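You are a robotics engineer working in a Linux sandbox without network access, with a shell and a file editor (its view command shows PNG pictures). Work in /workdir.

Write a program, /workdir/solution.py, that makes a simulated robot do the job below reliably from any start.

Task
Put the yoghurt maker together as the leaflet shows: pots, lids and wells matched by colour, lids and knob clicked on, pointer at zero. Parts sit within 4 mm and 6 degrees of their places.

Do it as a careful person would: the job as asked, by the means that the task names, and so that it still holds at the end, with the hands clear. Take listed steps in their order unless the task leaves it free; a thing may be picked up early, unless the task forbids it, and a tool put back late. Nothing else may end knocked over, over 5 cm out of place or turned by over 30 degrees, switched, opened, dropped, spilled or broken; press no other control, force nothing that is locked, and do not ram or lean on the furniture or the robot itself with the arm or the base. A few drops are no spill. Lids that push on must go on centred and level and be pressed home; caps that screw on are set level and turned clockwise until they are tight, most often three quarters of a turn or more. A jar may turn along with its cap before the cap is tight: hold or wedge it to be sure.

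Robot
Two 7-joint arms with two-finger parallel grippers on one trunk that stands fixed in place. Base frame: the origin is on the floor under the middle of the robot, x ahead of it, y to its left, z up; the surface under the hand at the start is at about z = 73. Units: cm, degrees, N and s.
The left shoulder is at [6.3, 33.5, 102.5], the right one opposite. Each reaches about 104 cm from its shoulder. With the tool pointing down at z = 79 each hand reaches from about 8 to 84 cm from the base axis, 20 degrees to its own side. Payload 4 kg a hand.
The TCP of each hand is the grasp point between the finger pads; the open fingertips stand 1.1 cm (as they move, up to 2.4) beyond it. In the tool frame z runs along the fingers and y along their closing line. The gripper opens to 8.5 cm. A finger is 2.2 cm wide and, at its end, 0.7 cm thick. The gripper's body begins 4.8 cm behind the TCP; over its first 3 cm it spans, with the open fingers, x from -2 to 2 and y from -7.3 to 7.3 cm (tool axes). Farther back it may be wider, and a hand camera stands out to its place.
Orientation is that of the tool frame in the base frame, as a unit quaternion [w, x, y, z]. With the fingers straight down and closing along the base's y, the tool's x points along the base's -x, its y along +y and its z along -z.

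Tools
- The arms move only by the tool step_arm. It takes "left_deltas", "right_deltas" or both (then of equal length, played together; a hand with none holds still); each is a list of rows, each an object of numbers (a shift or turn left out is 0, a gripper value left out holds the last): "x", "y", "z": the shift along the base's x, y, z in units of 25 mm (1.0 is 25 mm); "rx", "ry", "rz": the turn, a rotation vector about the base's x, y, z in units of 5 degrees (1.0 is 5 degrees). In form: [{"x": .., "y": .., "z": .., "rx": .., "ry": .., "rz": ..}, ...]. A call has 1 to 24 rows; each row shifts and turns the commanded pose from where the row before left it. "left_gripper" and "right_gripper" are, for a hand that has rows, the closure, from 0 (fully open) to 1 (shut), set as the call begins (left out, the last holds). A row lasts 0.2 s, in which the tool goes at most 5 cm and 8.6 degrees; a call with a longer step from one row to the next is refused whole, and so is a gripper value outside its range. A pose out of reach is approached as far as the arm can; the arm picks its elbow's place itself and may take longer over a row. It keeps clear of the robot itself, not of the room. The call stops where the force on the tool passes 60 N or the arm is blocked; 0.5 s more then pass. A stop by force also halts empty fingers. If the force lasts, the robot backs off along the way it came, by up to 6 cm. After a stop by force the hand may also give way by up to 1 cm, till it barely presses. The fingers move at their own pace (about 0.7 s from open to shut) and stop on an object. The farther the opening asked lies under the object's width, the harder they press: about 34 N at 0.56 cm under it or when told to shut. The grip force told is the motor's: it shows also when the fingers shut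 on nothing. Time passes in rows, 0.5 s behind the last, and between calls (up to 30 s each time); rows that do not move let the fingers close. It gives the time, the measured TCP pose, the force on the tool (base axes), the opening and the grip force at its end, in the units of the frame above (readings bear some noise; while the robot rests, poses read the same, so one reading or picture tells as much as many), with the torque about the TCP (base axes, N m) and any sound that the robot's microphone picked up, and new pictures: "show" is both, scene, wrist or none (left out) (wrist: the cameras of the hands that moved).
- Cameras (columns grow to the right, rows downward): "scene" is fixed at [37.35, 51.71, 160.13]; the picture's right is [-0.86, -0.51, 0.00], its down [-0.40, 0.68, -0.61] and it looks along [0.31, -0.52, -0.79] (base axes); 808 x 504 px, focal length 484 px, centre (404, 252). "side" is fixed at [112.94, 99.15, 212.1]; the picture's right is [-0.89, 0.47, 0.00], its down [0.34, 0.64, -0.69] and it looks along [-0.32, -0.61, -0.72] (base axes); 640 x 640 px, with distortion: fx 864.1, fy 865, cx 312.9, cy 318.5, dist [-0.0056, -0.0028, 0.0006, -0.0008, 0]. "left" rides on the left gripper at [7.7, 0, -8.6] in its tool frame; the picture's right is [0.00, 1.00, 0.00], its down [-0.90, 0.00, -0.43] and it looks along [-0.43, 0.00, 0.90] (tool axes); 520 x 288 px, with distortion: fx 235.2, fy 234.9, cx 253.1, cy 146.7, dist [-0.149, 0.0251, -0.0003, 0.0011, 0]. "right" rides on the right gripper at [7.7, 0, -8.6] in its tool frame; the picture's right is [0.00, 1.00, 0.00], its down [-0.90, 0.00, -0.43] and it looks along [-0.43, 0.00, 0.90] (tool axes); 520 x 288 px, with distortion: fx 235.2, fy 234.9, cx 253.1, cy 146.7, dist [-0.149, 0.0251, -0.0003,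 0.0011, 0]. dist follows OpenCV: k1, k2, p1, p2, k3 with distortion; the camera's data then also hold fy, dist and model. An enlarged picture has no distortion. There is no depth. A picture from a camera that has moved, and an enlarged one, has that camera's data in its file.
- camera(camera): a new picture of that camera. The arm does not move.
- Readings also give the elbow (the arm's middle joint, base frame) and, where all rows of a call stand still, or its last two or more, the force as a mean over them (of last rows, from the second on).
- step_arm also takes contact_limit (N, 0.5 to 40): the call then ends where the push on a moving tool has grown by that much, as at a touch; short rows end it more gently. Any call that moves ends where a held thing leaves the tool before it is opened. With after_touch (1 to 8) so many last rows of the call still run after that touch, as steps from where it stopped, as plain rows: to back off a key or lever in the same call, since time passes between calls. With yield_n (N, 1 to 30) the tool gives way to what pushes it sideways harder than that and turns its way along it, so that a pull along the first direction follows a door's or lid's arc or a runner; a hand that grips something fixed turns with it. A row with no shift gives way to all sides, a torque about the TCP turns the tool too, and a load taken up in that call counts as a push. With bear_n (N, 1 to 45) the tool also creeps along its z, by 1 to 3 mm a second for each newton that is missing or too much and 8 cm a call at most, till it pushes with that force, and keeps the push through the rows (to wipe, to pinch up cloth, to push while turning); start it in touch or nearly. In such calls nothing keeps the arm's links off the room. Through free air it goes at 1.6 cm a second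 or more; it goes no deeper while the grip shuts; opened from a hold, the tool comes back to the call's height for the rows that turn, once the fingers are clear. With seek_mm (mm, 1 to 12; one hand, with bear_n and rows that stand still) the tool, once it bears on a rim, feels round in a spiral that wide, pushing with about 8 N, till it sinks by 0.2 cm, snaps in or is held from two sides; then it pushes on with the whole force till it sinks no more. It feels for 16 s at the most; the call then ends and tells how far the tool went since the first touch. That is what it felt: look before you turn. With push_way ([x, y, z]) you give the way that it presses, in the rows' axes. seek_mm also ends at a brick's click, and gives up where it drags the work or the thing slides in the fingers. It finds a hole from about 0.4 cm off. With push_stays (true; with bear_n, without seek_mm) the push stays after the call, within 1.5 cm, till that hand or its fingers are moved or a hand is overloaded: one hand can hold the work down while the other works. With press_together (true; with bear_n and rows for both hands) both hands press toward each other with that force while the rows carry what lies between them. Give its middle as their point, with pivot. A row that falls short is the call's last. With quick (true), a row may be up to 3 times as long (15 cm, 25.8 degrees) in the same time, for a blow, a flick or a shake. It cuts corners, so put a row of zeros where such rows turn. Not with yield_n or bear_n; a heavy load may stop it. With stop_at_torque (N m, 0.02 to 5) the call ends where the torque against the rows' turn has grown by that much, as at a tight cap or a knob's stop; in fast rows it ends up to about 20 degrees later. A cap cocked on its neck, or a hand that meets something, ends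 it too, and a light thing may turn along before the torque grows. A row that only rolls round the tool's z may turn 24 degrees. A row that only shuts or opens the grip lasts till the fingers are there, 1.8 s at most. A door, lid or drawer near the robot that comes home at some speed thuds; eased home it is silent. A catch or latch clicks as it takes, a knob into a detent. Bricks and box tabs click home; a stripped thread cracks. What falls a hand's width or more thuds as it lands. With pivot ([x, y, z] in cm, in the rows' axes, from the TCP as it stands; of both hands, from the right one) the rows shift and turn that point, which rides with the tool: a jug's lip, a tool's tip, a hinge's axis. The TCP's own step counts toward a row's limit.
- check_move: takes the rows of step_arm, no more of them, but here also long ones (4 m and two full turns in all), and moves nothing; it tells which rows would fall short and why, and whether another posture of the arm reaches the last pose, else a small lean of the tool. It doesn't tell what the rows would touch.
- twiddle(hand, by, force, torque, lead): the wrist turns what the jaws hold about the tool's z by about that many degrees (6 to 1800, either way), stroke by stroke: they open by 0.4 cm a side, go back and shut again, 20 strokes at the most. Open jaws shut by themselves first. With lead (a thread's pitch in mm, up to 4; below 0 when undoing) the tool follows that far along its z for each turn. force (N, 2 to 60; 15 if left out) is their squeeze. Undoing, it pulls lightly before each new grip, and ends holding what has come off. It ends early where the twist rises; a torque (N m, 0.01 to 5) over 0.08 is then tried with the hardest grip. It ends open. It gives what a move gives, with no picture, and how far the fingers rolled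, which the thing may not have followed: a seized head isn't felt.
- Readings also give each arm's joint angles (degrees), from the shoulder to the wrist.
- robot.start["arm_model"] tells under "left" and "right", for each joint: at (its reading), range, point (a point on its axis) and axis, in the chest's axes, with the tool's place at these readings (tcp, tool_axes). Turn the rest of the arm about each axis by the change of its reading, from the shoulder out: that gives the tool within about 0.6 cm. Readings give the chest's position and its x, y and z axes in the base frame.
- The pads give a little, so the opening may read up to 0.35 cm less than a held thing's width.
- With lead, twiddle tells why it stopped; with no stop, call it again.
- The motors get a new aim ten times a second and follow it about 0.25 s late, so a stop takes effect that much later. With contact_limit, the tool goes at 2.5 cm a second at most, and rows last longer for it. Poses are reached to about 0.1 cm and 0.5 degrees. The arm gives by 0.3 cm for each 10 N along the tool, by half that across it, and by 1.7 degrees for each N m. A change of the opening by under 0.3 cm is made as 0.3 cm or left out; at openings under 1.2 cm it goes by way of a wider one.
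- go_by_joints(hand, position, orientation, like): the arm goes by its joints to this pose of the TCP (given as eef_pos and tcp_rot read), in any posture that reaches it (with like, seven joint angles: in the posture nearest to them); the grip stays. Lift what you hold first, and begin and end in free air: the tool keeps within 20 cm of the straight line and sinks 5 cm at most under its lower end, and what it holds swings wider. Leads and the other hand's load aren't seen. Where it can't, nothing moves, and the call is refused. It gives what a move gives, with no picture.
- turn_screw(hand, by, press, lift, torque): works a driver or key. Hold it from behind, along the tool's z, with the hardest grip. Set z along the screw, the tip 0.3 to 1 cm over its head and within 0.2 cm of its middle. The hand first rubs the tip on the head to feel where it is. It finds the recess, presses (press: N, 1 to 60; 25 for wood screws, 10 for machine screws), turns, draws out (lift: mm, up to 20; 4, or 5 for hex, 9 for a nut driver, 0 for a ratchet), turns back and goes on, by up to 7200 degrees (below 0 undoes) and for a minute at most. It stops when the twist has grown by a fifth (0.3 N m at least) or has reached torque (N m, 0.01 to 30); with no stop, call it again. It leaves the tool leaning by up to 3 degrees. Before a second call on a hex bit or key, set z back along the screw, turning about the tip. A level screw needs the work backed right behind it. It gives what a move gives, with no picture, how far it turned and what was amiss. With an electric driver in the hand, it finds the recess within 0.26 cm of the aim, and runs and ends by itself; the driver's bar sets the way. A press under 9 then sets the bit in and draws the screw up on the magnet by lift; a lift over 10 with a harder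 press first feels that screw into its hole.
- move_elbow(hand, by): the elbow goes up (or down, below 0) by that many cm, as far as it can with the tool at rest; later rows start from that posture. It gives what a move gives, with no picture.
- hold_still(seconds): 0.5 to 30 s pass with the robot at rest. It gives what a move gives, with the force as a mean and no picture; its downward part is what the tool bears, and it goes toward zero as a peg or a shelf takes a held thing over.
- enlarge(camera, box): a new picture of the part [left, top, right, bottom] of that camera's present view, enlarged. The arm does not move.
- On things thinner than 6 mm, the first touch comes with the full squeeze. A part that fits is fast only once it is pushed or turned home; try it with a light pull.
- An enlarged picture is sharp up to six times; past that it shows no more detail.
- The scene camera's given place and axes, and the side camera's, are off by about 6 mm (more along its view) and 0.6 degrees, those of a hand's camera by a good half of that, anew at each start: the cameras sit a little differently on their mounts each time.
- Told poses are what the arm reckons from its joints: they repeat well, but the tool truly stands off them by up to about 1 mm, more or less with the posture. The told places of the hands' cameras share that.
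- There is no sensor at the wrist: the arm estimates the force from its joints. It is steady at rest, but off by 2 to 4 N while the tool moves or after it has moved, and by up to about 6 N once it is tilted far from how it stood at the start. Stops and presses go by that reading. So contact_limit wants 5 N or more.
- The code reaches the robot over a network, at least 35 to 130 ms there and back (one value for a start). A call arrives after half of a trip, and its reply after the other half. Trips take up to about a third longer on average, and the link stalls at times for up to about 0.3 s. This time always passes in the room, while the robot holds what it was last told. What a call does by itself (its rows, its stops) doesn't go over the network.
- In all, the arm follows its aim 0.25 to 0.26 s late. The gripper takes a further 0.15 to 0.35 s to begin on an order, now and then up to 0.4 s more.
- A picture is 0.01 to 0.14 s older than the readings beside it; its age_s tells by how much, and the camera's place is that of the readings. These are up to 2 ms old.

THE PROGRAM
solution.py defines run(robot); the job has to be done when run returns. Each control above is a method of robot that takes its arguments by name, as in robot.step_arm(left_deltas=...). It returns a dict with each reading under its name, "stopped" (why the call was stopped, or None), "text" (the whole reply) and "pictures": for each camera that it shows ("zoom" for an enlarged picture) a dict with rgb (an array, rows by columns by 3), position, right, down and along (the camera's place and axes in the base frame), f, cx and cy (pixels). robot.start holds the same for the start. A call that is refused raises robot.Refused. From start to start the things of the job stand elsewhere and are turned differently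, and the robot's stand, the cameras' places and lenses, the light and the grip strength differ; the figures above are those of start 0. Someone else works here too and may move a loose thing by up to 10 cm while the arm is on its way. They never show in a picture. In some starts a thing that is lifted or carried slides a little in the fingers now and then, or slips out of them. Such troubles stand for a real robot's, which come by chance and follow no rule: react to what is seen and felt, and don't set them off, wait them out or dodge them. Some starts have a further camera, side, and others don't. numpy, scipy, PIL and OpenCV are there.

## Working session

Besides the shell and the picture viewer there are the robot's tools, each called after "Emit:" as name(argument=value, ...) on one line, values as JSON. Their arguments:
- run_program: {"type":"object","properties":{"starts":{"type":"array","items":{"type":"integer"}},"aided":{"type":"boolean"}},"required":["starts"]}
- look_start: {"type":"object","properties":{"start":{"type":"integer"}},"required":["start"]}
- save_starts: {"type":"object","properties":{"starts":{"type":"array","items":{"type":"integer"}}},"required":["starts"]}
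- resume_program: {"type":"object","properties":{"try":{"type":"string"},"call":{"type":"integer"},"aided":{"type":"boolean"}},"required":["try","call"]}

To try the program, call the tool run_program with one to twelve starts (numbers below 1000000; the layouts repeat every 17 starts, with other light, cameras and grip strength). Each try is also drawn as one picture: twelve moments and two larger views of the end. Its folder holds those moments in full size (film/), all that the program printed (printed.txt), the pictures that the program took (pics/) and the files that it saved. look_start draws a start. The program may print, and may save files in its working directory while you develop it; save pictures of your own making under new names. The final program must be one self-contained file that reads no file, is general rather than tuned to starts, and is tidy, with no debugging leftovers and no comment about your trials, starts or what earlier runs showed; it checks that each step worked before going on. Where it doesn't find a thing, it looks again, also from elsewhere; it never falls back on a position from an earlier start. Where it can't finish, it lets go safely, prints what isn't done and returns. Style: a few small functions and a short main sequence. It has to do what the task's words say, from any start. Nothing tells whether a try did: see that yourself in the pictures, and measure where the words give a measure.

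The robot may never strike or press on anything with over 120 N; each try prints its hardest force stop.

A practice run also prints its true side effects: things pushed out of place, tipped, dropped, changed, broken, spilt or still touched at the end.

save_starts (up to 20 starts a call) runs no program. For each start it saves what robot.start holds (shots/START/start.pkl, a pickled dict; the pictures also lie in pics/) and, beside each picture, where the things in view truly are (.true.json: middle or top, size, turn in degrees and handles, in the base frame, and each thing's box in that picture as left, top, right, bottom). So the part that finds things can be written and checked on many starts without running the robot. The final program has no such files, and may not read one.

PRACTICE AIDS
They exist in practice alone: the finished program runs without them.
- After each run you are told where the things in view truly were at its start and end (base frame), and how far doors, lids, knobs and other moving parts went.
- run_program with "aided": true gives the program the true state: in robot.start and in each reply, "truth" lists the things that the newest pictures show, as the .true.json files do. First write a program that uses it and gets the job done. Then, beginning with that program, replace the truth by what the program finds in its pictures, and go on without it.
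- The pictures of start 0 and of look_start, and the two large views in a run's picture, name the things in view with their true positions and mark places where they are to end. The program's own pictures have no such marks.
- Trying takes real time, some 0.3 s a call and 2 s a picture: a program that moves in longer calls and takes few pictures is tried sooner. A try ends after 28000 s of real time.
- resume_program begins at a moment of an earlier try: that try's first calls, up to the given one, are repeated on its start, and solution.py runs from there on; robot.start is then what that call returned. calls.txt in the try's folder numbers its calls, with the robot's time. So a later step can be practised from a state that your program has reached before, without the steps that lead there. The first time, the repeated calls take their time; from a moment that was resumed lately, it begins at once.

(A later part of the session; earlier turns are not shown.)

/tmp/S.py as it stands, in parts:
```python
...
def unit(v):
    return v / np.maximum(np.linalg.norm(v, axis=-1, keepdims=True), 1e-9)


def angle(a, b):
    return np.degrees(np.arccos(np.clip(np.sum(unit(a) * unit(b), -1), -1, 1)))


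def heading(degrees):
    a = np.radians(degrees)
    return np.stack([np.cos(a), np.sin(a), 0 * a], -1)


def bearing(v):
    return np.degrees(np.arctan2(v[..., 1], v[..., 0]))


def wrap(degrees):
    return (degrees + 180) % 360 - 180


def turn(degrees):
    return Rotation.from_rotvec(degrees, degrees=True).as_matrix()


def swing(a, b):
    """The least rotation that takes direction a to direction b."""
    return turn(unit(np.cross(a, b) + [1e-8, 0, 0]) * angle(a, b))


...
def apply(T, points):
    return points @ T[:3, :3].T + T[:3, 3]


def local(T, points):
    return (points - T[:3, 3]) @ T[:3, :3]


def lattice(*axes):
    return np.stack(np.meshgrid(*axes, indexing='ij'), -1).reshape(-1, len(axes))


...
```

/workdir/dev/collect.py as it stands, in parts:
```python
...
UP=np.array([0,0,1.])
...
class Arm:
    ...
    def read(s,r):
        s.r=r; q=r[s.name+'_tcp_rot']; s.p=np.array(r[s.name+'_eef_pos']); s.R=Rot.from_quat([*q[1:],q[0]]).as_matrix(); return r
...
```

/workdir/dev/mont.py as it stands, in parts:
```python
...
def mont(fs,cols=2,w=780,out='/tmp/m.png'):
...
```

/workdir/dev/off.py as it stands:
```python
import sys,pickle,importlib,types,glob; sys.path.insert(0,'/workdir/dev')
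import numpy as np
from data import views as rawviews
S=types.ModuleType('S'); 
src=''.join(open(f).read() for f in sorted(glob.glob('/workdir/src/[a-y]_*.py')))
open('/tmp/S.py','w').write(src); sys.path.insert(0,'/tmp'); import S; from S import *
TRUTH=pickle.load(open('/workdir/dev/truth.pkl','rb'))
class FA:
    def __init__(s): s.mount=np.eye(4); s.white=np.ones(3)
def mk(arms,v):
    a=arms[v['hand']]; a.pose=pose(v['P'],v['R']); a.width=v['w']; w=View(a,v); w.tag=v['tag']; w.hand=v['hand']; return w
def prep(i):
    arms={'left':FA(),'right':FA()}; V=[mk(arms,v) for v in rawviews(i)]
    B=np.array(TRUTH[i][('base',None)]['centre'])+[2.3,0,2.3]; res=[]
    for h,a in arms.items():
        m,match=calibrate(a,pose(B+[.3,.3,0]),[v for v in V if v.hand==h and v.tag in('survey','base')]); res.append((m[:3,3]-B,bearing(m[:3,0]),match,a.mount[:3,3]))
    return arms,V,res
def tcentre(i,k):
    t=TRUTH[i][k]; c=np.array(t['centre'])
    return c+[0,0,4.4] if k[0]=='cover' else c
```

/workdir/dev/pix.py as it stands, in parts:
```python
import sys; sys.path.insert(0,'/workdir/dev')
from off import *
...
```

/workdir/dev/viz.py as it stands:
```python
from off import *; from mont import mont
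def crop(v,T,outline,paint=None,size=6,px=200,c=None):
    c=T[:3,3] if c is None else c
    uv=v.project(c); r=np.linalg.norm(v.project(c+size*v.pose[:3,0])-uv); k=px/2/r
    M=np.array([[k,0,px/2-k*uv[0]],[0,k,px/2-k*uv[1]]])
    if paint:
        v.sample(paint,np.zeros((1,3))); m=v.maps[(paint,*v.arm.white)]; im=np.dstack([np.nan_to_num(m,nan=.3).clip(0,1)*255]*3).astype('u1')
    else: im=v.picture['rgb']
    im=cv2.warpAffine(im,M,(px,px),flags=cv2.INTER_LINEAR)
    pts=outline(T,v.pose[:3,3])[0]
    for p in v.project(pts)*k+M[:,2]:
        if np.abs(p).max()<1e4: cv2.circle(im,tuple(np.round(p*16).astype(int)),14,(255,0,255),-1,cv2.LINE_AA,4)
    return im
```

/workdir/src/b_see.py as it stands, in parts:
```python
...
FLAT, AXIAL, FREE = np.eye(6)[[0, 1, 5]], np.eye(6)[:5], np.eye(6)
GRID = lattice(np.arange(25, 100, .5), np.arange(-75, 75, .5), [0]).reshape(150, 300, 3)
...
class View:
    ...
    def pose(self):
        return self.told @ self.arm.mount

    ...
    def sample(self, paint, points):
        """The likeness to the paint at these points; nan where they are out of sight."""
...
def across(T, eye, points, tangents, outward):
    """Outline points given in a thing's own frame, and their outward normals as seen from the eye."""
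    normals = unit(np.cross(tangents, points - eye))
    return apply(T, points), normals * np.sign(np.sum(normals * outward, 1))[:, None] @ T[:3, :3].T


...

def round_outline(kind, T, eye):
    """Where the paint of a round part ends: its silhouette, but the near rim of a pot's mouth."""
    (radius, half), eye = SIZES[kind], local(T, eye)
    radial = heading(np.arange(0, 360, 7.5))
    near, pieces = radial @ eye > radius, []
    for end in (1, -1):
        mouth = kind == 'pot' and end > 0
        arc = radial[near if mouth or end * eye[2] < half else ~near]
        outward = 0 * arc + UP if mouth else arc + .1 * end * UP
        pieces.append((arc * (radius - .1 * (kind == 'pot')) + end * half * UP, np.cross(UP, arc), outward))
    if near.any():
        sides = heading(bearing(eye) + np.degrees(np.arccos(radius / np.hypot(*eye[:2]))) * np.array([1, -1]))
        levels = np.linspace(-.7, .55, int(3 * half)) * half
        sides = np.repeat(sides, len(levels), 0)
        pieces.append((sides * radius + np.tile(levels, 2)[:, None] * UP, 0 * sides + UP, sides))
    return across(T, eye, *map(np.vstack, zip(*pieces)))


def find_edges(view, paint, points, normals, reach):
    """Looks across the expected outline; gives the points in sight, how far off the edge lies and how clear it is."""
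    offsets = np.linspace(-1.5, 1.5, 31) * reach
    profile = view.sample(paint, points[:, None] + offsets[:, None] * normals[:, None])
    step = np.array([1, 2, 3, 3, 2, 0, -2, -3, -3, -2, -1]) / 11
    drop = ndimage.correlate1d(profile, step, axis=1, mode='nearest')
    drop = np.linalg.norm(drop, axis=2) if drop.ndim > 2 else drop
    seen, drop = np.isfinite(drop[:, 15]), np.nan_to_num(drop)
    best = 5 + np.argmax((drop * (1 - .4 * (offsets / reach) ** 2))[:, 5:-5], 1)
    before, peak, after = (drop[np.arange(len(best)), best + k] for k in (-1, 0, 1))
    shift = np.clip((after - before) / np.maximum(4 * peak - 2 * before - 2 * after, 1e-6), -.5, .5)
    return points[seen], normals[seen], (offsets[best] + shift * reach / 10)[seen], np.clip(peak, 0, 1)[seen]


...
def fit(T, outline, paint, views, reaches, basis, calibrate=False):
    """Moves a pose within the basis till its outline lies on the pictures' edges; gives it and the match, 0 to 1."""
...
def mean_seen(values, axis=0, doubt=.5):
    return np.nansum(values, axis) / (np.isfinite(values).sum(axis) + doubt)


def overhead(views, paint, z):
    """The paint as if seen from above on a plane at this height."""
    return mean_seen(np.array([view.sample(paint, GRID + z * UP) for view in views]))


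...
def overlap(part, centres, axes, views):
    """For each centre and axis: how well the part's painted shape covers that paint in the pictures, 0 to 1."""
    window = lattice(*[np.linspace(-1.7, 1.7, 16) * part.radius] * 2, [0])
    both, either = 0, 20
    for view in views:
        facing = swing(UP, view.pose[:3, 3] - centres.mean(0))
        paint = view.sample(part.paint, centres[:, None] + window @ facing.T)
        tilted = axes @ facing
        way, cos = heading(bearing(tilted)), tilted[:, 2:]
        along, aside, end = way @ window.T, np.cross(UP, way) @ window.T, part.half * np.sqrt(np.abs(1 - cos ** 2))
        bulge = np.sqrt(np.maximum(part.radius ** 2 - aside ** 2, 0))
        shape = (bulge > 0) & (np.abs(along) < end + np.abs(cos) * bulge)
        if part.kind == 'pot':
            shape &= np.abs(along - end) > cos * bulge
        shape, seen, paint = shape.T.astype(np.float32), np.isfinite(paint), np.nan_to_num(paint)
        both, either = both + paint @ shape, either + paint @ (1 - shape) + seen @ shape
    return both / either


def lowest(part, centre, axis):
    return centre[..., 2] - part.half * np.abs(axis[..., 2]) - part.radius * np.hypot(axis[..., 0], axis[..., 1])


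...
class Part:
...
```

View /tmp/m.png

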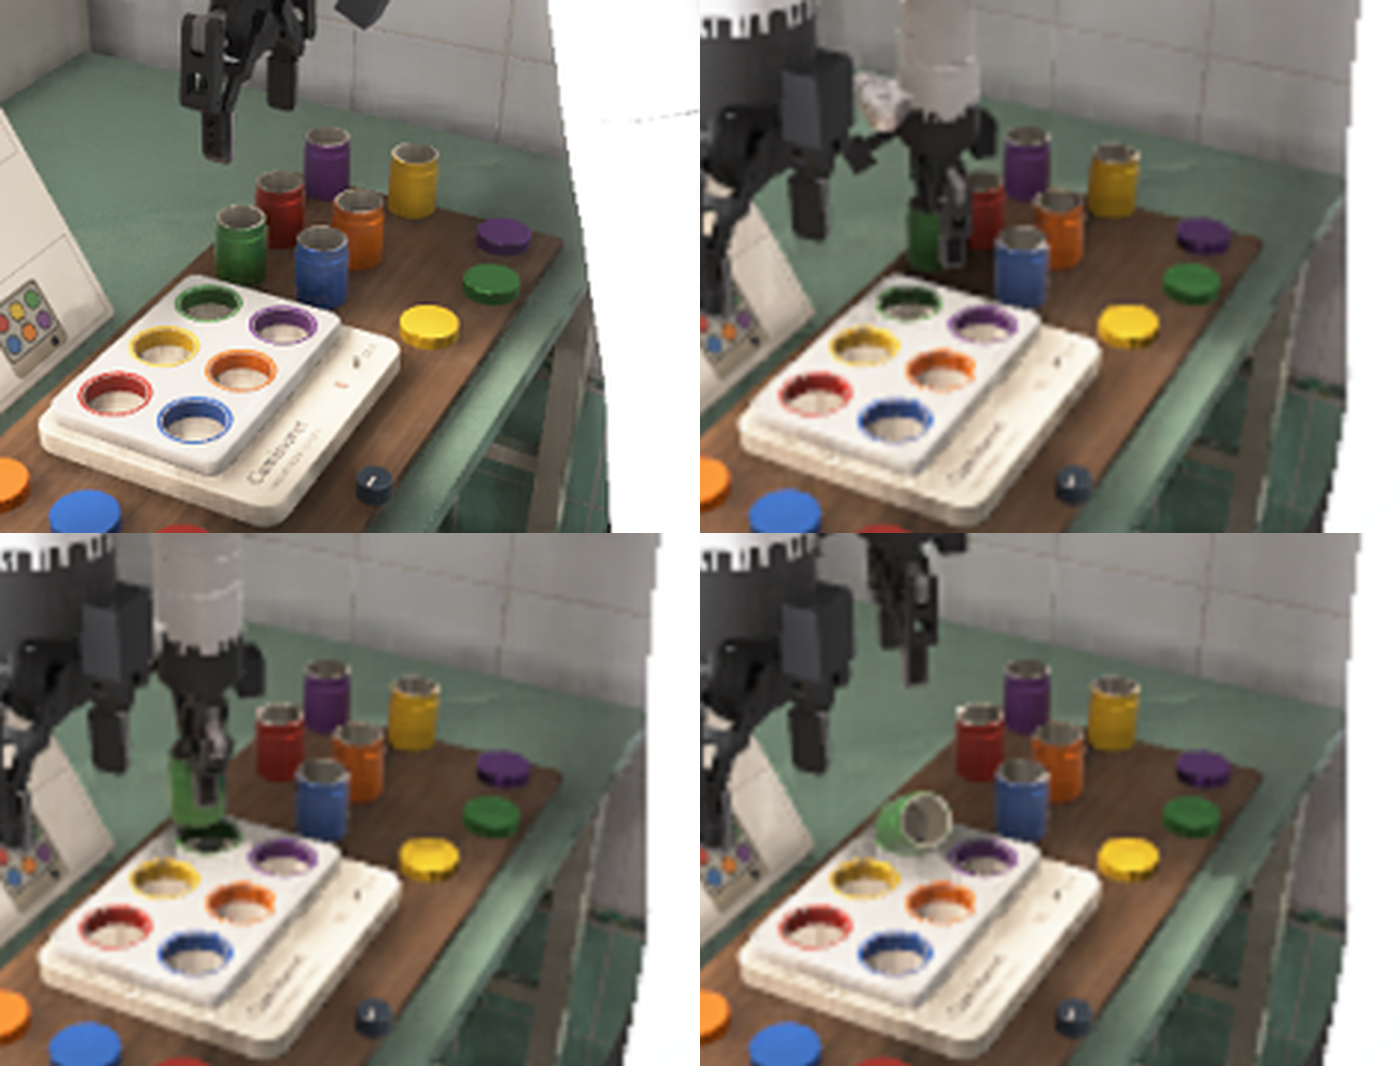

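```bash
cd /workdir && cat > /tmp/t4.py <<'E'
import sys,time; sys.path.insert(0,'/workdir/dev')
from viz import *
np.set_printoptions(precision=2,suppress=True,linewidth=200)
from multiprocessing import Pool
import functools
def full_outline(kind,T,eye,cut=0):
    (radius, half), eye = SIZES[kind], local(T, eye)
    radial = heading(np.arange(0, 360, 7.5))
    near, pieces = radial @ eye > radius, []
    for end in (1, -1):
        arc = radial if end*eye[2]>half else radial[near]
        pieces.append((arc * (radius-cut) + end * half * UP, np.cross(UP, arc), arc))
    if near.any():
        sides = heading(bearing(eye) + np.degrees(np.arccos(radius / np.hypot(*eye[:2]))) * np.array([1, -1]))
        levels = np.linspace(-.7, .55, int(3 * half)) * half
        sides = np.repeat(sides, len(levels), 0)
        pieces.append((sides * radius + np.tile(levels, 2)[:, None] * UP, 0 * sides + UP, sides))
    return across(T, eye, *map(np.vstack, zip(*pieces)))
def go(i):
    arms,V,res=prep(i); out=[]; rng=np.random.default_rng(i); ims=[]
    for k,t in TRUTH[i].items():
        if k[0] in('base',): continue
        p=Part(k[0],k[1] or {'knob':'slate','cover':'white'}[k[0]]); c=tcentre(i,k)
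        vs=[v for v in V if not isinstance(v.tag,str) and np.allclose(v.tag[1],t['centre'],atol=.15)][:2]
        if t['tilt']>1: continue
        T=pose(c+rng.normal(0,.3,3),turn(rng.normal(0,4,3)*(k[0]!='cover')))
        bas=FREE[:3] if k[0]=='cover' else AXIAL
        A,ma=fit(T,p.outline,p.paint,vs,(1,.8,.6,.5,.4,.3),bas); r=[]
        for cut in (0,.05,.1,.15,.2):
            ol=functools.partial(full_outline,k[0],cut=cut)
            B,mb=fit(A,ol,'any',vs,(.4,.3,.25,.2,.15,.15),bas)
            r.append([*(B[:3,3]-c),np.linalg.norm((B[:3,3]-c)[:2]),angle(B[:3,2],UP),mb])
        out.append((k[0],i,k[1],r))
    return out
O=sum(Pool(2).map(go,range(17)),[])
for k in SIZES:
    a=np.array([o[3] for o in O if o[0]==k])
    for j in range(5): print(k,j*.05,'mean',a[:,j].mean(0),'sd',a[:,j,:3].std(0),'max',abs(a[:,j]).max(0),'minmatch',a[:,j,5].min().round(2))
E
export OMP_NUM_THREADS=1; python /tmp/t4.py
```

```text
pot 0.0 mean [-0.02  0.02 -0.34  0.18  3.49  0.46] sd [0.12 0.19 0.15] max [ 0.43  1.11  0.69  1.19 17.07  0.66] minmatch 0.31
pot 0.05 mean [-0.02  0.02 -0.25  0.17  2.53  0.5 ] sd [0.11 0.18 0.14] max [ 0.43  1.05  0.69  1.13 16.62  0.71] minmatch 0.34
pot 0.1 mean [-0.02 -0.   -0.16  0.14  2.    0.57] sd [0.09 0.13 0.1 ] max [0.19 0.32 0.67 0.34 7.36 0.76] minmatch 0.44
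pot 0.15000000000000002 mean [-0.02 -0.01 -0.06  0.14  1.72  0.66] sd [0.09 0.13 0.12] max [0.25 0.34 0.67 0.36 5.46 0.77] minmatch 0.53
pot 0.2 mean [-0.02  0.    0.05  0.15  1.79  0.66] sd [0.09 0.15 0.13] max [0.24 0.42 0.7  0.44 4.44 0.73] minmatch 0.47
lid 0.0 mean [-0.04  0.02 -0.11  0.13  1.53  0.77] sd [0.08 0.1  0.09] max [0.2  0.25 0.36 0.28 5.79 0.92] minmatch 0.53
lid 0.05 mean [-0.04  0.03 -0.03  0.13  3.18  0.72] sd [0.08 0.1  0.08] max [0.21 0.26 0.25 0.28 6.51 0.84] minmatch 0.47
lid 0.1 mean [-0.04  0.04  0.08  0.13  5.87  0.6 ] sd [0.08 0.11 0.11] max [ 0.21  0.28  0.41  0.29 12.71  0.76] minmatch 0.37
lid 0.15000000000000002 mean [-0.03  0.04  0.22  0.13  9.31  0.55] sd [0.09 0.11 0.12] max [ 0.2   0.3   0.51  0.34 17.55  0.76] minmatch 0.32
lid 0.2 mean [-0.02  0.04  0.35  0.14 12.32  0.53] sd [0.11 0.11 0.11] max [ 0.25  0.33  0.55  0.38 20.81  0.78] minmatch 0.32
knob 0.0 mean [-0.12  0.09 -0.06  0.2   8.76  0.61] sd [0.16 0.11 0.21] max [ 0.56  0.37  0.42  0.56 26.37  0.86] minmatch 0.27
knob 0.05 mean [-0.09  0.07 -0.01  0.18  7.25  0.65] sd [0.18 0.12 0.28] max [ 0.63  0.39  0.74  0.63 25.59  0.83] minmatch 0.32
knob 0.1 mean [-0.1   0.08 -0.03  0.17  7.85  0.57] sd [0.14 0.1  0.35] max [ 0.4   0.38  0.93  0.42 21.48  0.74] minmatch 0.34
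knob 0.15000000000000002 mean [-0.11  0.06  0.01  0.16 11.86  0.49] sd [0.14 0.09 0.5 ] max [ 0.5   0.31  1.3   0.5  25.66  0.59] minmatch 0.32
knob 0.2 mean [-0.13  0.05  0.02  0.17 12.54  0.46] sd [0.13 0.09 0.54] max [ 0.44  0.25  1.38  0.45 24.22  0.55] minmatch 0.26
cover 0.0 mean [-0.04  0.02 -0.17  0.12  0.    0.69] sd [0.07 0.12 0.15] max [0.21 0.35 0.38 0.37 0.   0.83] minmatch 0.49
cover 0.05 mean [-0.03  0.02 -0.12  0.11  0.    0.64] sd [0.07 0.09 0.06] max [0.2  0.22 0.23 0.25 0.   0.74] minmatch 0.4
cover 0.1 mean [-0.02  0.03 -0.01  0.11  0.    0.47] sd [0.08 0.1  0.07] max [0.15 0.21 0.23 0.25 0.   0.62] minmatch 0.29
cover 0.15000000000000002 mean [-0.03  0.1  -0.01  0.16  0.    0.36] sd [0.09 0.11 0.14] max [0.17 0.3  0.26 0.3  0.   0.45] minmatch 0.27
cover 0.2 mean [-0.05  0.18 -0.    0.22  0.    0.34] sd [0.1  0.11 0.17] max [0.22 0.33 0.38 0.33 0.   0.44] minmatch 0.24
```

```bash
cd /workdir && cat > /tmp/t2.py <<'E'
import sys,time; sys.path.insert(0,'/workdir/dev')
from viz import *
from multiprocessing import Pool
def go(i):
    arms,V,res=prep(i); k=('knob',None); t=TRUTH[i][k]
    vs=[v for v in V if not isinstance(v.tag,str) and np.allclose(v.tag[1],t['centre'],atol=.15)][:2]
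    p=Part('knob','slate'); T=pose(tcentre(i,k))
    return [crop(v,T,lambda T,e:(np.zeros((1,3)),),paint,size=3) for v in vs for paint in (None,'slate')]
mont(sum(Pool(2).map(go,range(17)),[]),12,140)
E
python /tmp/t2.py
```

```text
(no output)
```

View /tmp/m.png

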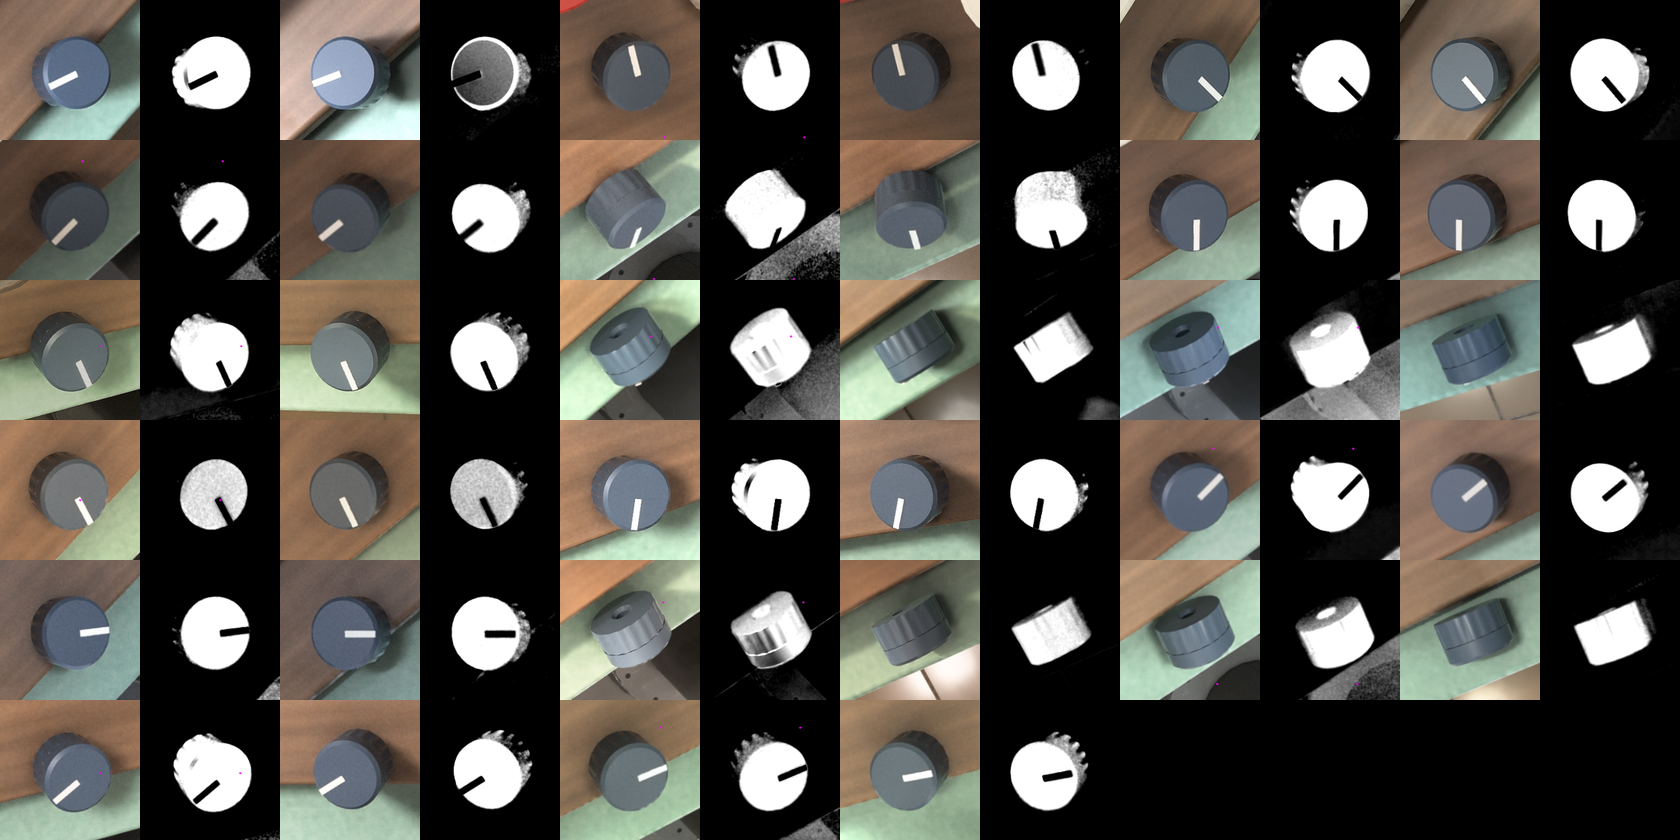

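```bash
cd /workdir && cat > /tmp/t5.py <<'E'
import sys,time; sys.path.insert(0,'/workdir/dev')
from viz import *
np.set_printoptions(precision=2,suppress=True,linewidth=200)
from multiprocessing import Pool
import functools
def shell(T,eye,a=8.75,b=12.65,r=1.5,top=-1.1,rr=.6,taper=0):
    ar=heading(np.arange(7.5,360,15.)); ring=lambda k,z:np.sign(ar)*[a-r,b-r,0]+ar*(r-k)+z*UP
    pts=np.vstack([ring(0,-9.6),ring(taper,top-rr),ring(taper+.3*rr,top-.3*rr),ring(taper+rr,top)]); eye=local(T,eye)
    hull=pts[spatial.ConvexHull((pts-eye)[:,:2]/(pts-eye)[:,2:]).vertices]; st=np.roll(hull,-1,0)-hull
    long=np.linalg.norm(st,axis=1)>5; t=np.linspace(.03,.97,25)[:,None,None]
    P=(hull[long]+t*st[long]).reshape(-1,3); tg=np.tile(st[long],(25,1))
    return across(T,eye,P,tg,P*[1,1,0])
def go(i):
    arms,V,res=prep(i); k=('cover',None); t=TRUTH[i][k]
    vs=[v for v in V if not isinstance(v.tag,str) and np.allclose(v.tag[1],t['centre'],atol=.15)][:2]
    T=pose(tcentre(i,k),turn(UP*(t['yaw']+90)))
    return [crop(v,T,shell,size=20,px=400,c=T[:3,3]-3*UP) for v in vs]
mont(sum(Pool(2).map(go,(0,1,2,3,6,10)),[]),4,400)
E
python /tmp/t5.py
```

```text
(no output)
```

View /tmp/m.png

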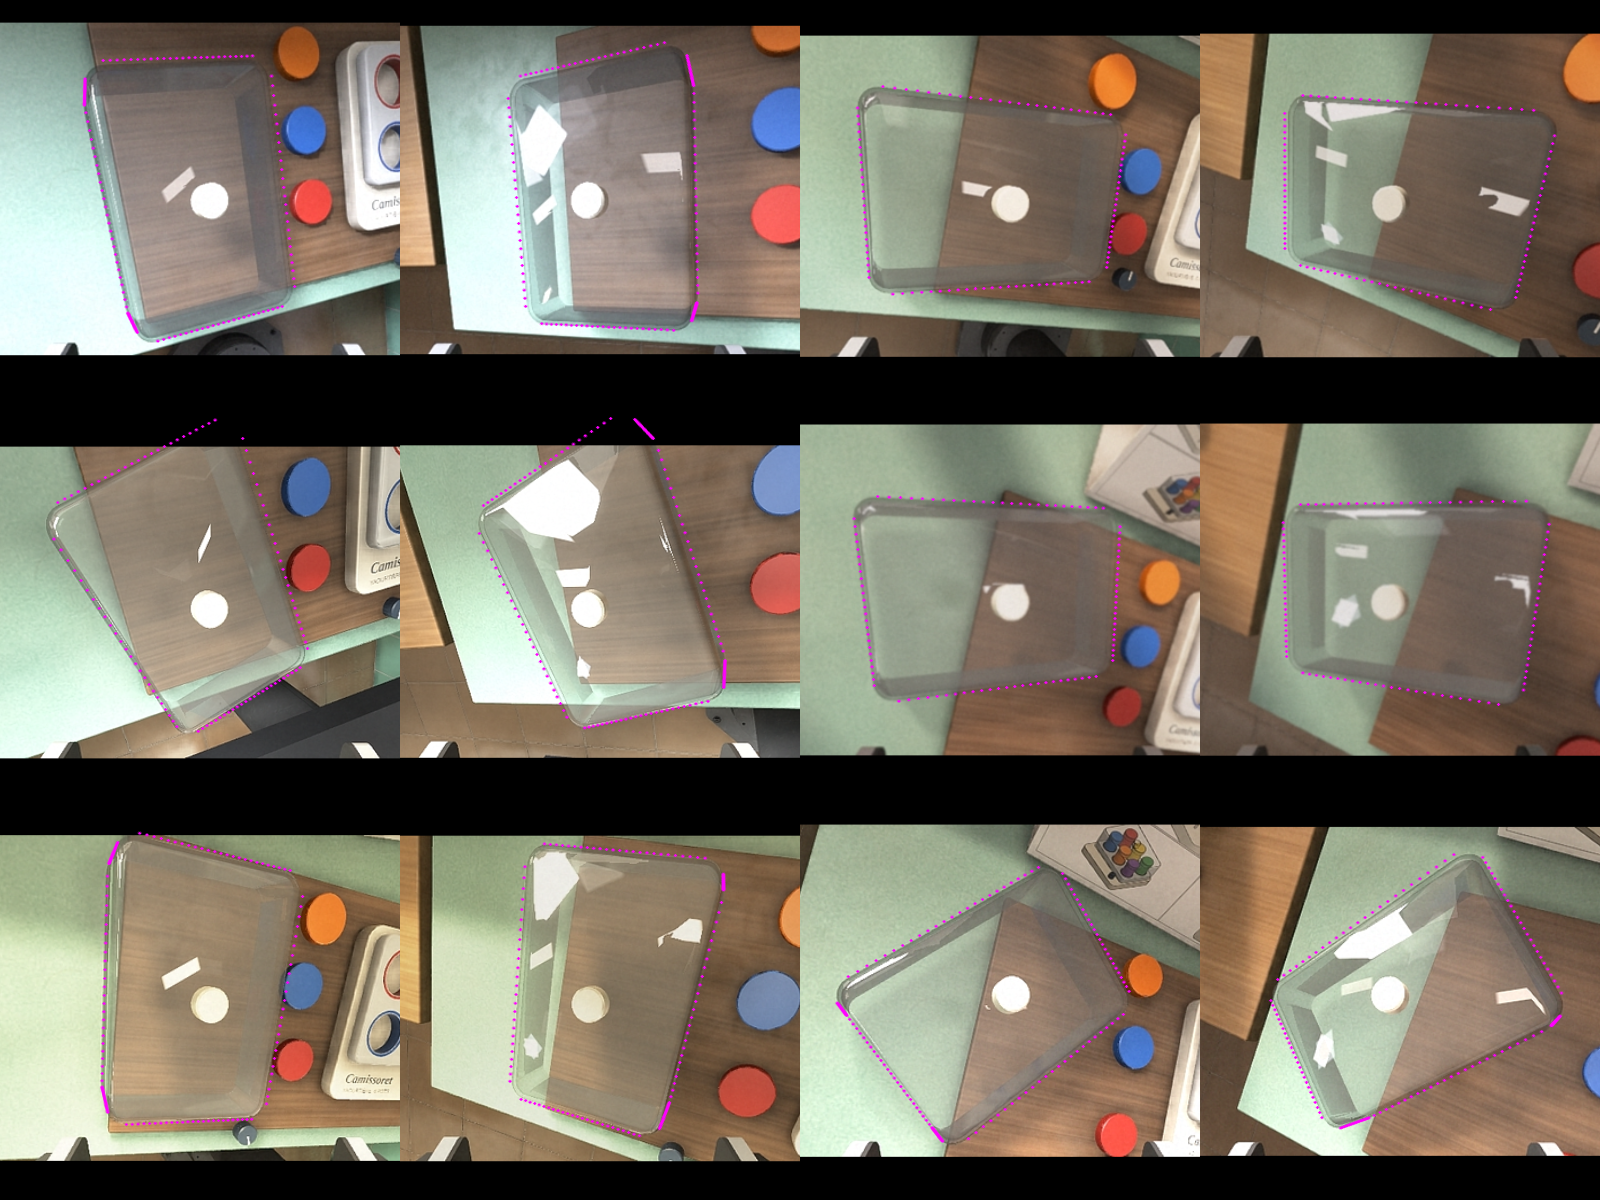

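```bash
cd /workdir && cat > /tmp/t5.py <<'E'
import sys,time; sys.path.insert(0,'/workdir/dev')
from viz import *
np.set_printoptions(precision=2,suppress=True,linewidth=200)
from multiprocessing import Pool
def rect(T,eye,a,b,z):
    c=np.array([(a,b,z),(-a,b,z),(-a,-b,z),(a,-b,z)]); st=np.roll(c,-1,0)-c; t=np.linspace(.15,.85,20)[:,None,None]
    P=(c+t*st).reshape(-1,3); return across(T,local(T,eye),P,np.tile(st,(20,1)),P*[1,1,0])
DS=np.arange(-.2,1.01,.1); ZS=[-.6,-.9,-1.2,-1.5,-1.8,-2.1,-2.4,-8.5,-9,-9.3,-9.6,-9.9]
def go(i):
    arms,V,res=prep(i); k=('cover',None); t=TRUTH[i][k]
    vs=[v for v in V if not isinstance(v.tag,str) and np.allclose(v.tag[1],t['centre'],atol=.15)][:2]
    T=pose(tcentre(i,k),turn(UP*(t['yaw']+90))); out=np.zeros((len(ZS),len(DS)))
    for a,z in enumerate(ZS):
        for b,d in enumerate(DS):
            for v in vs:
                P,N=rect(T,v.pose[:3,3],8.75-d,12.65-d,z); s=v.sample('any',P[:,None]+np.array([-.15,.15])[:,None]*N[:,None])
                out[a,b]+=np.nanmean(np.minimum(np.linalg.norm(s[:,0]-s[:,1],axis=1),1))/2
    return out
print(DS); print(np.c_[ZS,np.mean(Pool(2).map(go,[i for i in range(17) if i!=12]),0)])
E
python /tmp/t5.py
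```

```text
[-0.2 -0.1  0.   0.1  0.2  0.3  0.4  0.5  0.6  0.7  0.8  0.9  1. ]
[[-0.6   0.25  0.28  0.32  0.32  0.34  0.36  0.38  0.4   0.42  0.43  0.44  0.39  0.34]
 [-0.9   0.25  0.29  0.32  0.35  0.36  0.39  0.45  0.48  0.49  0.46  0.38  0.32  0.29]
 [-1.2   0.25  0.29  0.35  0.38  0.43  0.49  0.53  0.51  0.45  0.38  0.33  0.3   0.28]
 [-1.5   0.27  0.34  0.42  0.49  0.52  0.52  0.48  0.44  0.39  0.35  0.33  0.28  0.24]
 [-1.8   0.34  0.47  0.54  0.54  0.48  0.45  0.42  0.42  0.4   0.34  0.28  0.23  0.2 ]
 [-2.1   0.47  0.54  0.52  0.45  0.41  0.44  0.45  0.42  0.35  0.28  0.24  0.21  0.17]
 [-2.4   0.49  0.49  0.44  0.41  0.43  0.45  0.4   0.36  0.3   0.24  0.21  0.18  0.15]
 [-8.5   0.23  0.22  0.2   0.21  0.23  0.27  0.31  0.32  0.32  0.31  0.3   0.25  0.2 ]
 [-9.    0.21  0.21  0.21  0.24  0.31  0.37  0.4   0.37  0.32  0.25  0.19  0.15  0.14]
 [-9.3   0.2   0.22  0.25  0.31  0.39  0.42  0.4   0.33  0.24  0.18  0.15  0.14  0.14]
 [-9.6   0.21  0.26  0.33  0.39  0.43  0.41  0.33  0.24  0.18  0.15  0.14  0.14  0.14]
 [-9.9   0.26  0.33  0.39  0.42  0.41  0.33  0.24  0.18  0.16  0.15  0.14  0.14  0.14]]
```

```bash
cd /workdir && python - <<'E'
s=open('src/b_see.py').read()
a=s.index('def round_outline('); b=s.index('def find_edges(')
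s=s[:a]+'''def shell_outline(T, eye):
    """The upper and lower edges of the cover's shell."""
    corners = np.array([(1, 1), (-1, 1), (-1, -1), (1, -1)]) * (SHELL[1, :2] - .1)
    sides = np.roll(corners, -1, 0) - corners
    ring = (corners + np.linspace(.15, .85, 16)[:, None, None] * sides).reshape(-1, 2)
    points = np.vstack([np.c_[ring, np.full(64, z)] for z in SHELL[:, 2] - [.2, .65]])
    return across(T, local(T, eye), points, np.tile(np.c_[sides, np.zeros(4)], (32, 1)), points * [1, 1, 0])


class Part:
    def __init__(self, kind, paint, seat, yaw=0):
        self.kind, self.paint, self.name = kind, paint, f'{paint} {kind}' if paint in PAINTS else kind
        self.radius, self.half = SIZES[kind]
        self.seat = pose(seat, turn(yaw * UP))
        self.pose, self.done = None, False

    def outline(self, T, eye, painted=False):
        """The edges that the eye sees, or only those where the paint ends."""
        eye, radial = local(T, eye), heading(np.arange(0, 360, 7.5))
        near, pieces = radial @ eye > self.radius, []
        for end in (1, -1):
            facing, mouth = end * eye[2] > self.half, self.kind == 'pot' and end > 0
            arc = radial[near if not facing or painted and mouth else ~near | (not painted)]
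            points = arc * (self.radius - .17 * (self.kind == 'pot')) + end * self.half * UP
            pieces.append((points, np.cross(UP, arc), 0 * arc + UP if painted and mouth else arc))
        if near.any():
            aside = np.degrees(np.arccos(self.radius / np.hypot(*eye[:2])))
            levels = np.linspace(-.7, .55, int(4 * self.half)) * self.half
            sides = np.repeat(heading(bearing(eye) + np.array([aside, -aside])), len(levels), 0)
            pieces.append((sides * self.radius + np.tile(levels, 2)[:, None] * UP, 0 * sides + UP, sides))
        return across(T, eye, *map(np.vstack, zip(*pieces)))

    def paint_outline(self, T, eye):
        return self.outline(T, eye, painted=True)

    def lowest(self, centre, axis):
        return centre[..., 2] - self.half * np.abs(axis[..., 2]) - self.radius * np.hypot(axis[..., 0], axis[..., 1])


'''+s[b:]
a=s.index('def lowest(part')
s=s[:a]+'''def align_knob(part, T, views):
    """Turns the knob's pose so that its z leaves the end with the white pointer and its x runs along the pointer."""
    angles = np.arange(360.0)
    spokes = heading(angles)[:, None] * np.linspace(.4, 1.25, 8)[:, None] + (part.half + .05) * UP
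    best = (0, T)
    for end in (T, T @ np.diag([1, -1, -1, 1])):
        facing = [view for view in views if angle(local(end, view.pose[:3, 3]), UP) < 78]
        if facing:
            light = mean_seen(np.hstack([1 - view.sample('dark', apply(end, spokes)) for view in facing]), 1, 1e-3)
            light = ndimage.uniform_filter1d(light, 21, mode='wrap')
            best = max(best, (light.max() - np.median(light), end @ pose(axes=turn(light.argmax() * UP))), key=score)
    return best[1] if best[0] > .12 else T @ np.diag([1, 1, 1, 1] if T[2, 2] < 0 else [1, -1, -1, 1]), best[0]


def align_cover(T, views):
    """Turns the cover's pose about its handle till the shell's edges match; gives it and the match."""
    guesses = [fit(T @ pose(axes=turn(yaw * UP)), shell_outline, 'any', views, (.8, .4), FREE[5:])
               for yaw in range(-90, 90, 8)]
    T = max(guesses, key=lambda guess: guess[1])[0]
    return fit(T, shell_outline, 'any', views, (.8, .6, .4, .3, .3), FREE[3:])


def refine(part, T, views, basis=AXIAL):
    """Fits the part's outline, first to its paint and then to any edge; gives the pose and a score from 0 to 1."""
    T, _ = fit(T, part.paint_outline, part.paint, views, np.array([.4, .3, .25, .2]) * part.radius,
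               basis if part.paint in PAINTS else basis[basis[:, :3].any(1)])
    pixel = np.median([np.linalg.norm(view.pose[:3, 3] - T[:3, 3]) / view.picture['f'] for view in views])
    T, match = fit(T, part.outline, 'any', views, np.maximum([.5, .4, .3, .25, .2, .15, .15], 2.5 * pixel), basis)
    return T, np.sqrt(match * overlap(part, T[None, :3, 3], T[None, :3, 2], views).item())


def score(candidate):
    return candidate[0]


def search(part, views, seeds):
    """The poses near the seeds in which the part may lie, each with its score, best first."""
    around, cover = heading(np.arange(0, 360, 30)), part.kind == 'cover'
    axes = UP[None] if cover else unit(np.vstack([UP, -UP, around, around[::2] + 2 * UP, around[1::2] + .8 * UP]))
    levels = BOARD - SHELL[0, 2] + np.array([-1.5, -.7, 0, 2.6, 4.5]) if cover else np.arange(TABLE + .7, 84, .75)
    shifts, guesses = lattice(*[np.linspace(-1, 1, 7) * part.radius] * 2, levels), []
    for seed in seeds:
        centres = seed * [1, 1, 0] + shifts
        near = [view for view in views if np.isfinite(view.sample(part.paint, centres[::20])).any()]
        scores = overlap(part, centres, axes, near) * (part.lowest(centres[:, None], axes) > TABLE - .5)
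        for rank, axis in enumerate([0, *np.argsort(-scores.max(0))[:6]] if near else []):
            T = pose(centres[scores[:, axis].argmax()], swing(UP, axes[axis]))
            guesses.append((scores[:, axis].max() - .04 * rank, T, near))
    found = []
    for _, T, near in sorted(guesses, key=score, reverse=True)[:8]:
        T, match = refine(part, T, near, FREE[:3] if cover else AXIAL)
        found.append((match, T if T[2, 2] > 0 or part.kind == 'pot' else T @ np.diag([1, -1, -1, 1])))
    return sorted(found, key=score, reverse=True)


def spots_of(part, views, maker):
    """Where on the table patches of the part's paint show."""
    seen = overhead(views, part.paint, BOARD + part.half - (part.kind == 'cover') * SHELL[0, 2])
    patch = ndimage.gaussian_filter(seen, 1.2 * part.radius) - ndimage.gaussian_filter(seen, 4 * part.radius)
    peaks = (patch == ndimage.maximum_filter(patch, 9)) & (patch > .02) & (np.abs(local(maker, GRID)[..., 1]) < 62)
    return GRID[peaks][np.argsort(-patch[peaks])[:6]]


'''
s=s.replace("    return both / either\n","    return both / either + np.zeros((len(centres), len(axes)))\n")
open('src/b_see.py','w').write(s)
E
cat > /tmp/t.py <<'E'
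import sys,time; sys.path.insert(0,'/workdir/dev')
from viz import *
np.set_printoptions(precision=1,suppress=True,linewidth=200)
from multiprocessing import Pool
def go(i):
    t0=time.process_time(); arms,V,res=prep(i); sv=[v for v in V if v.tag=='survey']; out=[]; s=''; maker=pose(np.array(TRUTH[i][('base',None)]['centre'])+[2.3,0,2.3]); ims=[]
    for k,t in TRUTH[i].items():
        if k[0] in('base',): continue
        p=Part(k[0],k[1] or {'knob':'slate','cover':'white'}[k[0]],(0,0,0)); c=tcentre(i,k)
        C=search(p,sv,spots_of(p,sv,maker))
        good=[(sc,T) for sc,T in C if np.linalg.norm(T[:3,3]-c)<1.5]; bad=[(sc,T) for sc,T in C if np.linalg.norm(T[:3,3]-c)>=2.5]
        g=good[0][0] if good else 0; b=bad[0][0] if bad else 0
        e=np.linalg.norm(C[0][1][:3,3]-c) if C else 99; tl=angle(C[0][1][:3,2],UP) if C else 0
        if g<b+.03 or g<.3 or abs(tl-t['tilt'])>20: s+=f"  {k} c={c} good {g:.2f} bad {b:.2f} {bad[0][1][:3,3] if bad else ''} tilt {tl:.0f}/{t['tilt']}\n"
        vs=[v for v in V if not isinstance(v.tag,str) and np.allclose(v.tag[1],t['centre'],atol=.15)][:2]
        sc,T=search(p,vs,[c+[.4,-.3,0]])[0]; ye=0
        if k[0]=='knob':
            T,con=align_knob(p,T,vs); ye=wrap(bearing(T[:3,0])-t['yaw']-180) if t['tilt']<5 else 0; s+=f'  knob contrast {con:.2f} yawerr {ye:.1f} tilt {angle(T[:3,2],UP):.1f}/{t["tilt"]} axis {T[:3,2]} err {(T[:3,3]-c).round(2).tolist()} sc {sc:.2f}\n'
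        if k[0]=='cover':
            T,m=align_cover(T,vs); ye=wrap(2*(bearing(T[:3,1])-t['yaw']))/2; T2,m2=align_cover(good[0][1] if good else T,sv); s+=f'  cover match {m:.2f} yawerr {ye:.1f} tilt {angle(T[:3,2],UP):.1f}/{t["tilt"]} survey {m2:.2f} {wrap(2*(bearing(T2[:3,1])-t["yaw"]))/2:.1f}\n'
        ec=np.linalg.norm(T[:3,3]-c); te=abs(angle(T[:3,2],UP)-t['tilt'])
        if (ec>.45 or te>6) and k[0] in('pot','lid'): s+=f'  close {k} {ec:.2f} {te:.1f} {sc:.2f}\n'; ims+=[crop(v,T,p.outline,size=5) for v in vs]
        out.append((k[0],g,b,e,abs(tl-t['tilt']),sc,ec,te,abs(ye)))
    print(i,'%.0fs'%(time.process_time()-t0),'\n'+s,end='',flush=True)
    return out,ims
R=Pool(2).map(go,range(17)); O=sum([r[0] for r in R],[]); ims=sum([r[1] for r in R],[])
if ims: mont(ims[:32],8,200)
np.set_printoptions(precision=2)
for k in SIZES:
    a=np.array([o[1:] for o in O if o[0]==k]); print(k,dict(zip('good bad err tilt | score err tilt yaw'.replace('| ','c').split(),np.percentile(a,[0,50,100],axis=0).T.round(2).tolist())), np.percentile(a[:,2:4],[50,100],axis=0).T.round(2).tolist())
E
export OMP_NUM_THREADS=1; python /tmp/t.py
```

```text
3 28s 
  close ('pot', 'blue') 1.82 6.3 0.29
  cover match 0.20 yawerr -0.3 tilt 0.6/0 survey 0.18 0.2
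  ('knob', None) c=[34.5 10.4 75.4] good 0.39 bad 0.51 [31.3 10.1 72.7] tilt 26/0
  knob contrast 0.42 yawerr 3.5 tilt 3.0/0 axis [ 0. -0.  1.] err [-0.1, 0.1, -0.21] sc 0.56
0 32s 
  cover match 0.50 yawerr 0.1 tilt 0.5/0 survey 0.30 0.2
  knob contrast 0.41 yawerr 2.3 tilt 7.6/0 axis [0.1 0.1 1. ] err [-0.12, 0.09, -0.2] sc 0.58
1 25s 
  cover match 0.29 yawerr -1.5 tilt 1.1/0 survey 0.18 -0.7
  knob contrast 0.45 yawerr 1.0 tilt 2.4/0 axis [ 0. -0.  1.] err [-0.11, -0.01, -0.15] sc 0.61
4 33s 
  close ('pot', 'orange') 0.62 3.7 0.52
  cover match 0.34 yawerr -0.3 tilt 0.4/0 survey 0.19 -0.7
  knob contrast 0.46 yawerr 0.0 tilt 40.4/42 axis [-0.6 -0.   0.8] err [0.03, 0.11, -0.33] sc 0.65
2 27s 
  ('pot', 'red') c=[ 62.7 -38.6  77.9] good 0.53 bad 0.56 [43.7 10.9 76.1] tilt 45/0
  close ('pot', 'blue') 3.52 10.9 0.31
  ('pot', 'purple') c=[ 64.2 -46.8  77.9] good 0.51 bad 0.60 [ 41.1 -46.2  78. ] tilt 7/0
  ('cover', None) c=[45.4 26.4 84.1] good 0.00 bad 0.39 [77.  25.3 86.2] tilt 0/0
  cover match 0.42 yawerr -0.2 tilt 1.1/0 survey 0.18 2.1
  knob contrast 0.41 yawerr 7.9 tilt 6.0/0 axis [0.  0.1 1. ] err [-0.18, 0.16, -0.27] sc 0.64
5 37s 
  close ('pot', 'blue') 0.36 6.1 0.36
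  ('cover', None) c=[57.  47.6 84.1] good 0.00 bad 0.43 [99.9 47.  82.9] tilt 0/0
  cover match 0.38 yawerr -0.4 tilt 0.4/0 survey 0.22 -0.1
  knob contrast 0.46 yawerr 0.8 tilt 1.9/0 axis [ 0. -0.  1.] err [-0.04, 0.15, -0.05] sc 0.70
6 31s 
  close ('pot', 'blue') 4.50 12.7 0.27
  ('pot', 'purple') c=[ 63.  -32.7  77.9] good 0.54 bad 0.55 [ 42.7 -30.8  77.9] tilt 11/0
  cover match 0.35 yawerr 0.3 tilt 0.6/0 survey 0.22 1.2
  knob contrast 0.36 yawerr -2.0 tilt 1.8/0 axis [ 0. -0.  1.] err [-0.1, 0.04, -0.17] sc 0.78
9 33s 
  ('pot', 'yellow') c=[ 51.5 -46.5  77.9] good 0.56 bad 0.56 [ 41.2 -28.8  78.1] tilt 6/0
  ('pot', 'blue') c=[ 51.5 -29.5  77.9] good 0.56 bad 0.58 [52.6  9.7 78.2] tilt 24/0
  ('pot', 'purple') c=[ 60.5 -46.5  77.9] good 0.49 bad 0.57 [ 41.1 -47.5  77.5] tilt 35/0
  ('cover', None) c=[42.6 28.3 84.1] good 0.00 bad 0.36 [96.  29.  84.4] tilt 0/0
  cover match 0.34 yawerr -0.9 tilt 1.1/0 survey 0.22 -0.9
  ('knob', None) c=[35.9  5.4 75.4] good 0.00 bad 0.42 [ 42.9 -46.2  76.3] tilt 54/0
  knob contrast 0.43 yawerr -2.0 tilt 2.1/0 axis [ 0. -0.  1.] err [0.02, 0.08, -0.16] sc 0.65
7 34s 
  ('cover', None) c=[52.7 43.6 84.1] good 0.00 bad 0.32 [56.2 61.9 82. ] tilt 0/0
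  cover match 0.45 yawerr -0.2 tilt 0.3/0 survey 0.33 0.0
  knob contrast 0.05 yawerr 0.0 tilt 91.2/90 axis [ 1. -0. -0.] err [-0.03, -0.12, -0.28] sc 0.74
10 33s 
  ('cover', None) c=[67.1 53.1 84.1] good 0.00 bad 0.34 [52.1 57.4 83.3] tilt 0/0
  cover match 0.52 yawerr -0.2 tilt 0.4/0 survey 0.31 -0.5
  knob contrast 0.41 yawerr -0.0 tilt 2.2/0 axis [ 0. -0.  1.] err [-0.1, 0.08, -0.14] sc 0.67
8 34s 
  cover match 0.25 yawerr -0.2 tilt 0.3/0 survey 0.20 -0.4
  ('knob', None) c=[36.7 20.  74.5] good 0.74 bad 0.36 [ 81.2 -38.2  75.8] tilt 33/90
  knob contrast 0.02 yawerr 0.0 tilt 90.4/90 axis [ 1.  0. -0.] err [-0.05, -0.02, -0.19] sc 0.65
11 33s 
  ('pot', 'red') c=[ 64.8 -28.9  77.9] good 0.61 bad 0.59 [39.8 20.7 77.2] tilt 3/0
  ('pot', 'purple') c=[ 60.5 -36.5  77.9] good 0.53 bad 0.52 [ 38.7 -41.1  78. ] tilt 9/0
  ('lid', 'red') c=[40.7 21.1 75.2] good 0.61 bad 0.39 [ 64.8 -28.7  76.4] tilt 32/0
  cover match 0.27 yawerr 0.2 tilt 0.4/0 survey 0.25 0.7
  knob contrast 0.42 yawerr -3.9 tilt 5.3/0 axis [0.  0.1 1. ] err [-0.1, 0.11, -0.11] sc 0.68
15 21s 
  ('pot', 'green') c=[65.2 -8.5 77.9] good 0.64 bad 0.64 [ 38.6 -20.6  77.3] tilt 14/0
  cover match 0.38 yawerr -0.2 tilt 0.5/0 survey 0.25 0.7
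  knob contrast 0.40 yawerr 6.1 tilt 2.6/0 axis [ 0. -0.  1.] err [-0.03, -0.06, -0.23] sc 0.59
12 34s 
  ('pot', 'red') c=[ 81.8 -33.   76.4] good 0.53 bad 0.56 [46.4 17.9 76.7] tilt 46/0
  cover match 0.32 yawerr 0.9 tilt 4.4/6 survey 0.17 0.4
  knob contrast 0.48 yawerr 7.8 tilt 4.9/0 axis [-0.   0.1  1. ] err [-0.11, 0.1, -0.14] sc 0.68
16 21s 
  ('pot', 'yellow') c=[ 51.5 -31.5  77.9] good 0.47 bad 0.60 [ 41.3 -13.6  77.7] tilt 25/0
  ('pot', 'purple') c=[ 61.7 -37.4  77.9] good 0.57 bad 0.54 [ 42.1 -36.3  78. ] tilt 7/0
  ('cover', None) c=[50.1 47.2 84.1] good 0.00 bad 0.32 [46.4  3.7 84.1] tilt 0/0
  cover match 0.37 yawerr -0.1 tilt 0.2/0 survey 0.26 -0.4
  ('knob', None) c=[34.6 21.9 75.4] good 0.53 bad 0.37 [ 42.6 -37.6  75.2] tilt 69/0
  knob contrast 0.47 yawerr -5.0 tilt 2.3/0 axis [ 0. -0.  1.] err [-0.05, 0.11, -0.2] sc 0.75
13 24s 
  cover match 0.28 yawerr -0.4 tilt 0.7/0 survey 0.18 -1.5
  ('knob', None) c=[36.6 15.7 74.5] good 0.63 bad 0.38 [ 45.2 -32.3  74.4] tilt 19/90
  knob contrast 0.04 yawerr 0.0 tilt 90.9/90 axis [ 1. -0. -0.] err [-0.09, -0.06, -0.21] sc 0.65
14 32s 
  cover match 0.25 yawerr 0.5 tilt 1.9/0 survey 0.18 0.3
  knob contrast 0.10 yawerr 0.0 tilt 94.7/90 axis [-1.   0.  -0.1] err [-0.01, -0.14, 0.11] sc 0.60
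pot {'good': [0.47, 0.64, 0.8], 'bad': [0.4, 0.53, 0.66], 'err': [0.05, 0.17, 4.5], 'tilt': [0.0, 1.43, 12.72], 'cscore': [0.27, 0.56, 0.73], 'yaw': [0.0, 0.0, 0.0]} [[0.33, 61.99], [2.67, 46.07]]
lid {'good': [0.59, 0.78, 0.84], 'bad': [0.31, 0.4, 0.59], 'err': [0.06, 0.17, 0.4], 'tilt': [0.03, 1.02, 5.85], 'cscore': [0.66, 0.8, 0.87], 'yaw': [0.0, 0.0, 0.0]} [[0.16, 0.68], [1.02, 31.85]]
knob {'good': [0.0, 0.63, 0.74], 'bad': [0.29, 0.35, 0.55], 'err': [0.17, 0.2, 0.36], 'tilt': [0.44, 2.29, 7.62], 'cscore': [0.56, 0.65, 0.78], 'yaw': [0.0, 1.97, 7.92]} [[0.32, 52.12], [6.26, 70.89]]
cover {'good': [0.0, 0.55, 0.76], 'bad': [0.31, 0.38, 0.47], 'err': [0.14, 0.24, 0.5], 'tilt': [0.23, 0.54, 1.92], 'cscore': [0.53, 0.68, 0.79], 'yaw': [0.06, 0.25, 1.52]} [[0.3, 43.66], [0.0, 6.0]]
```

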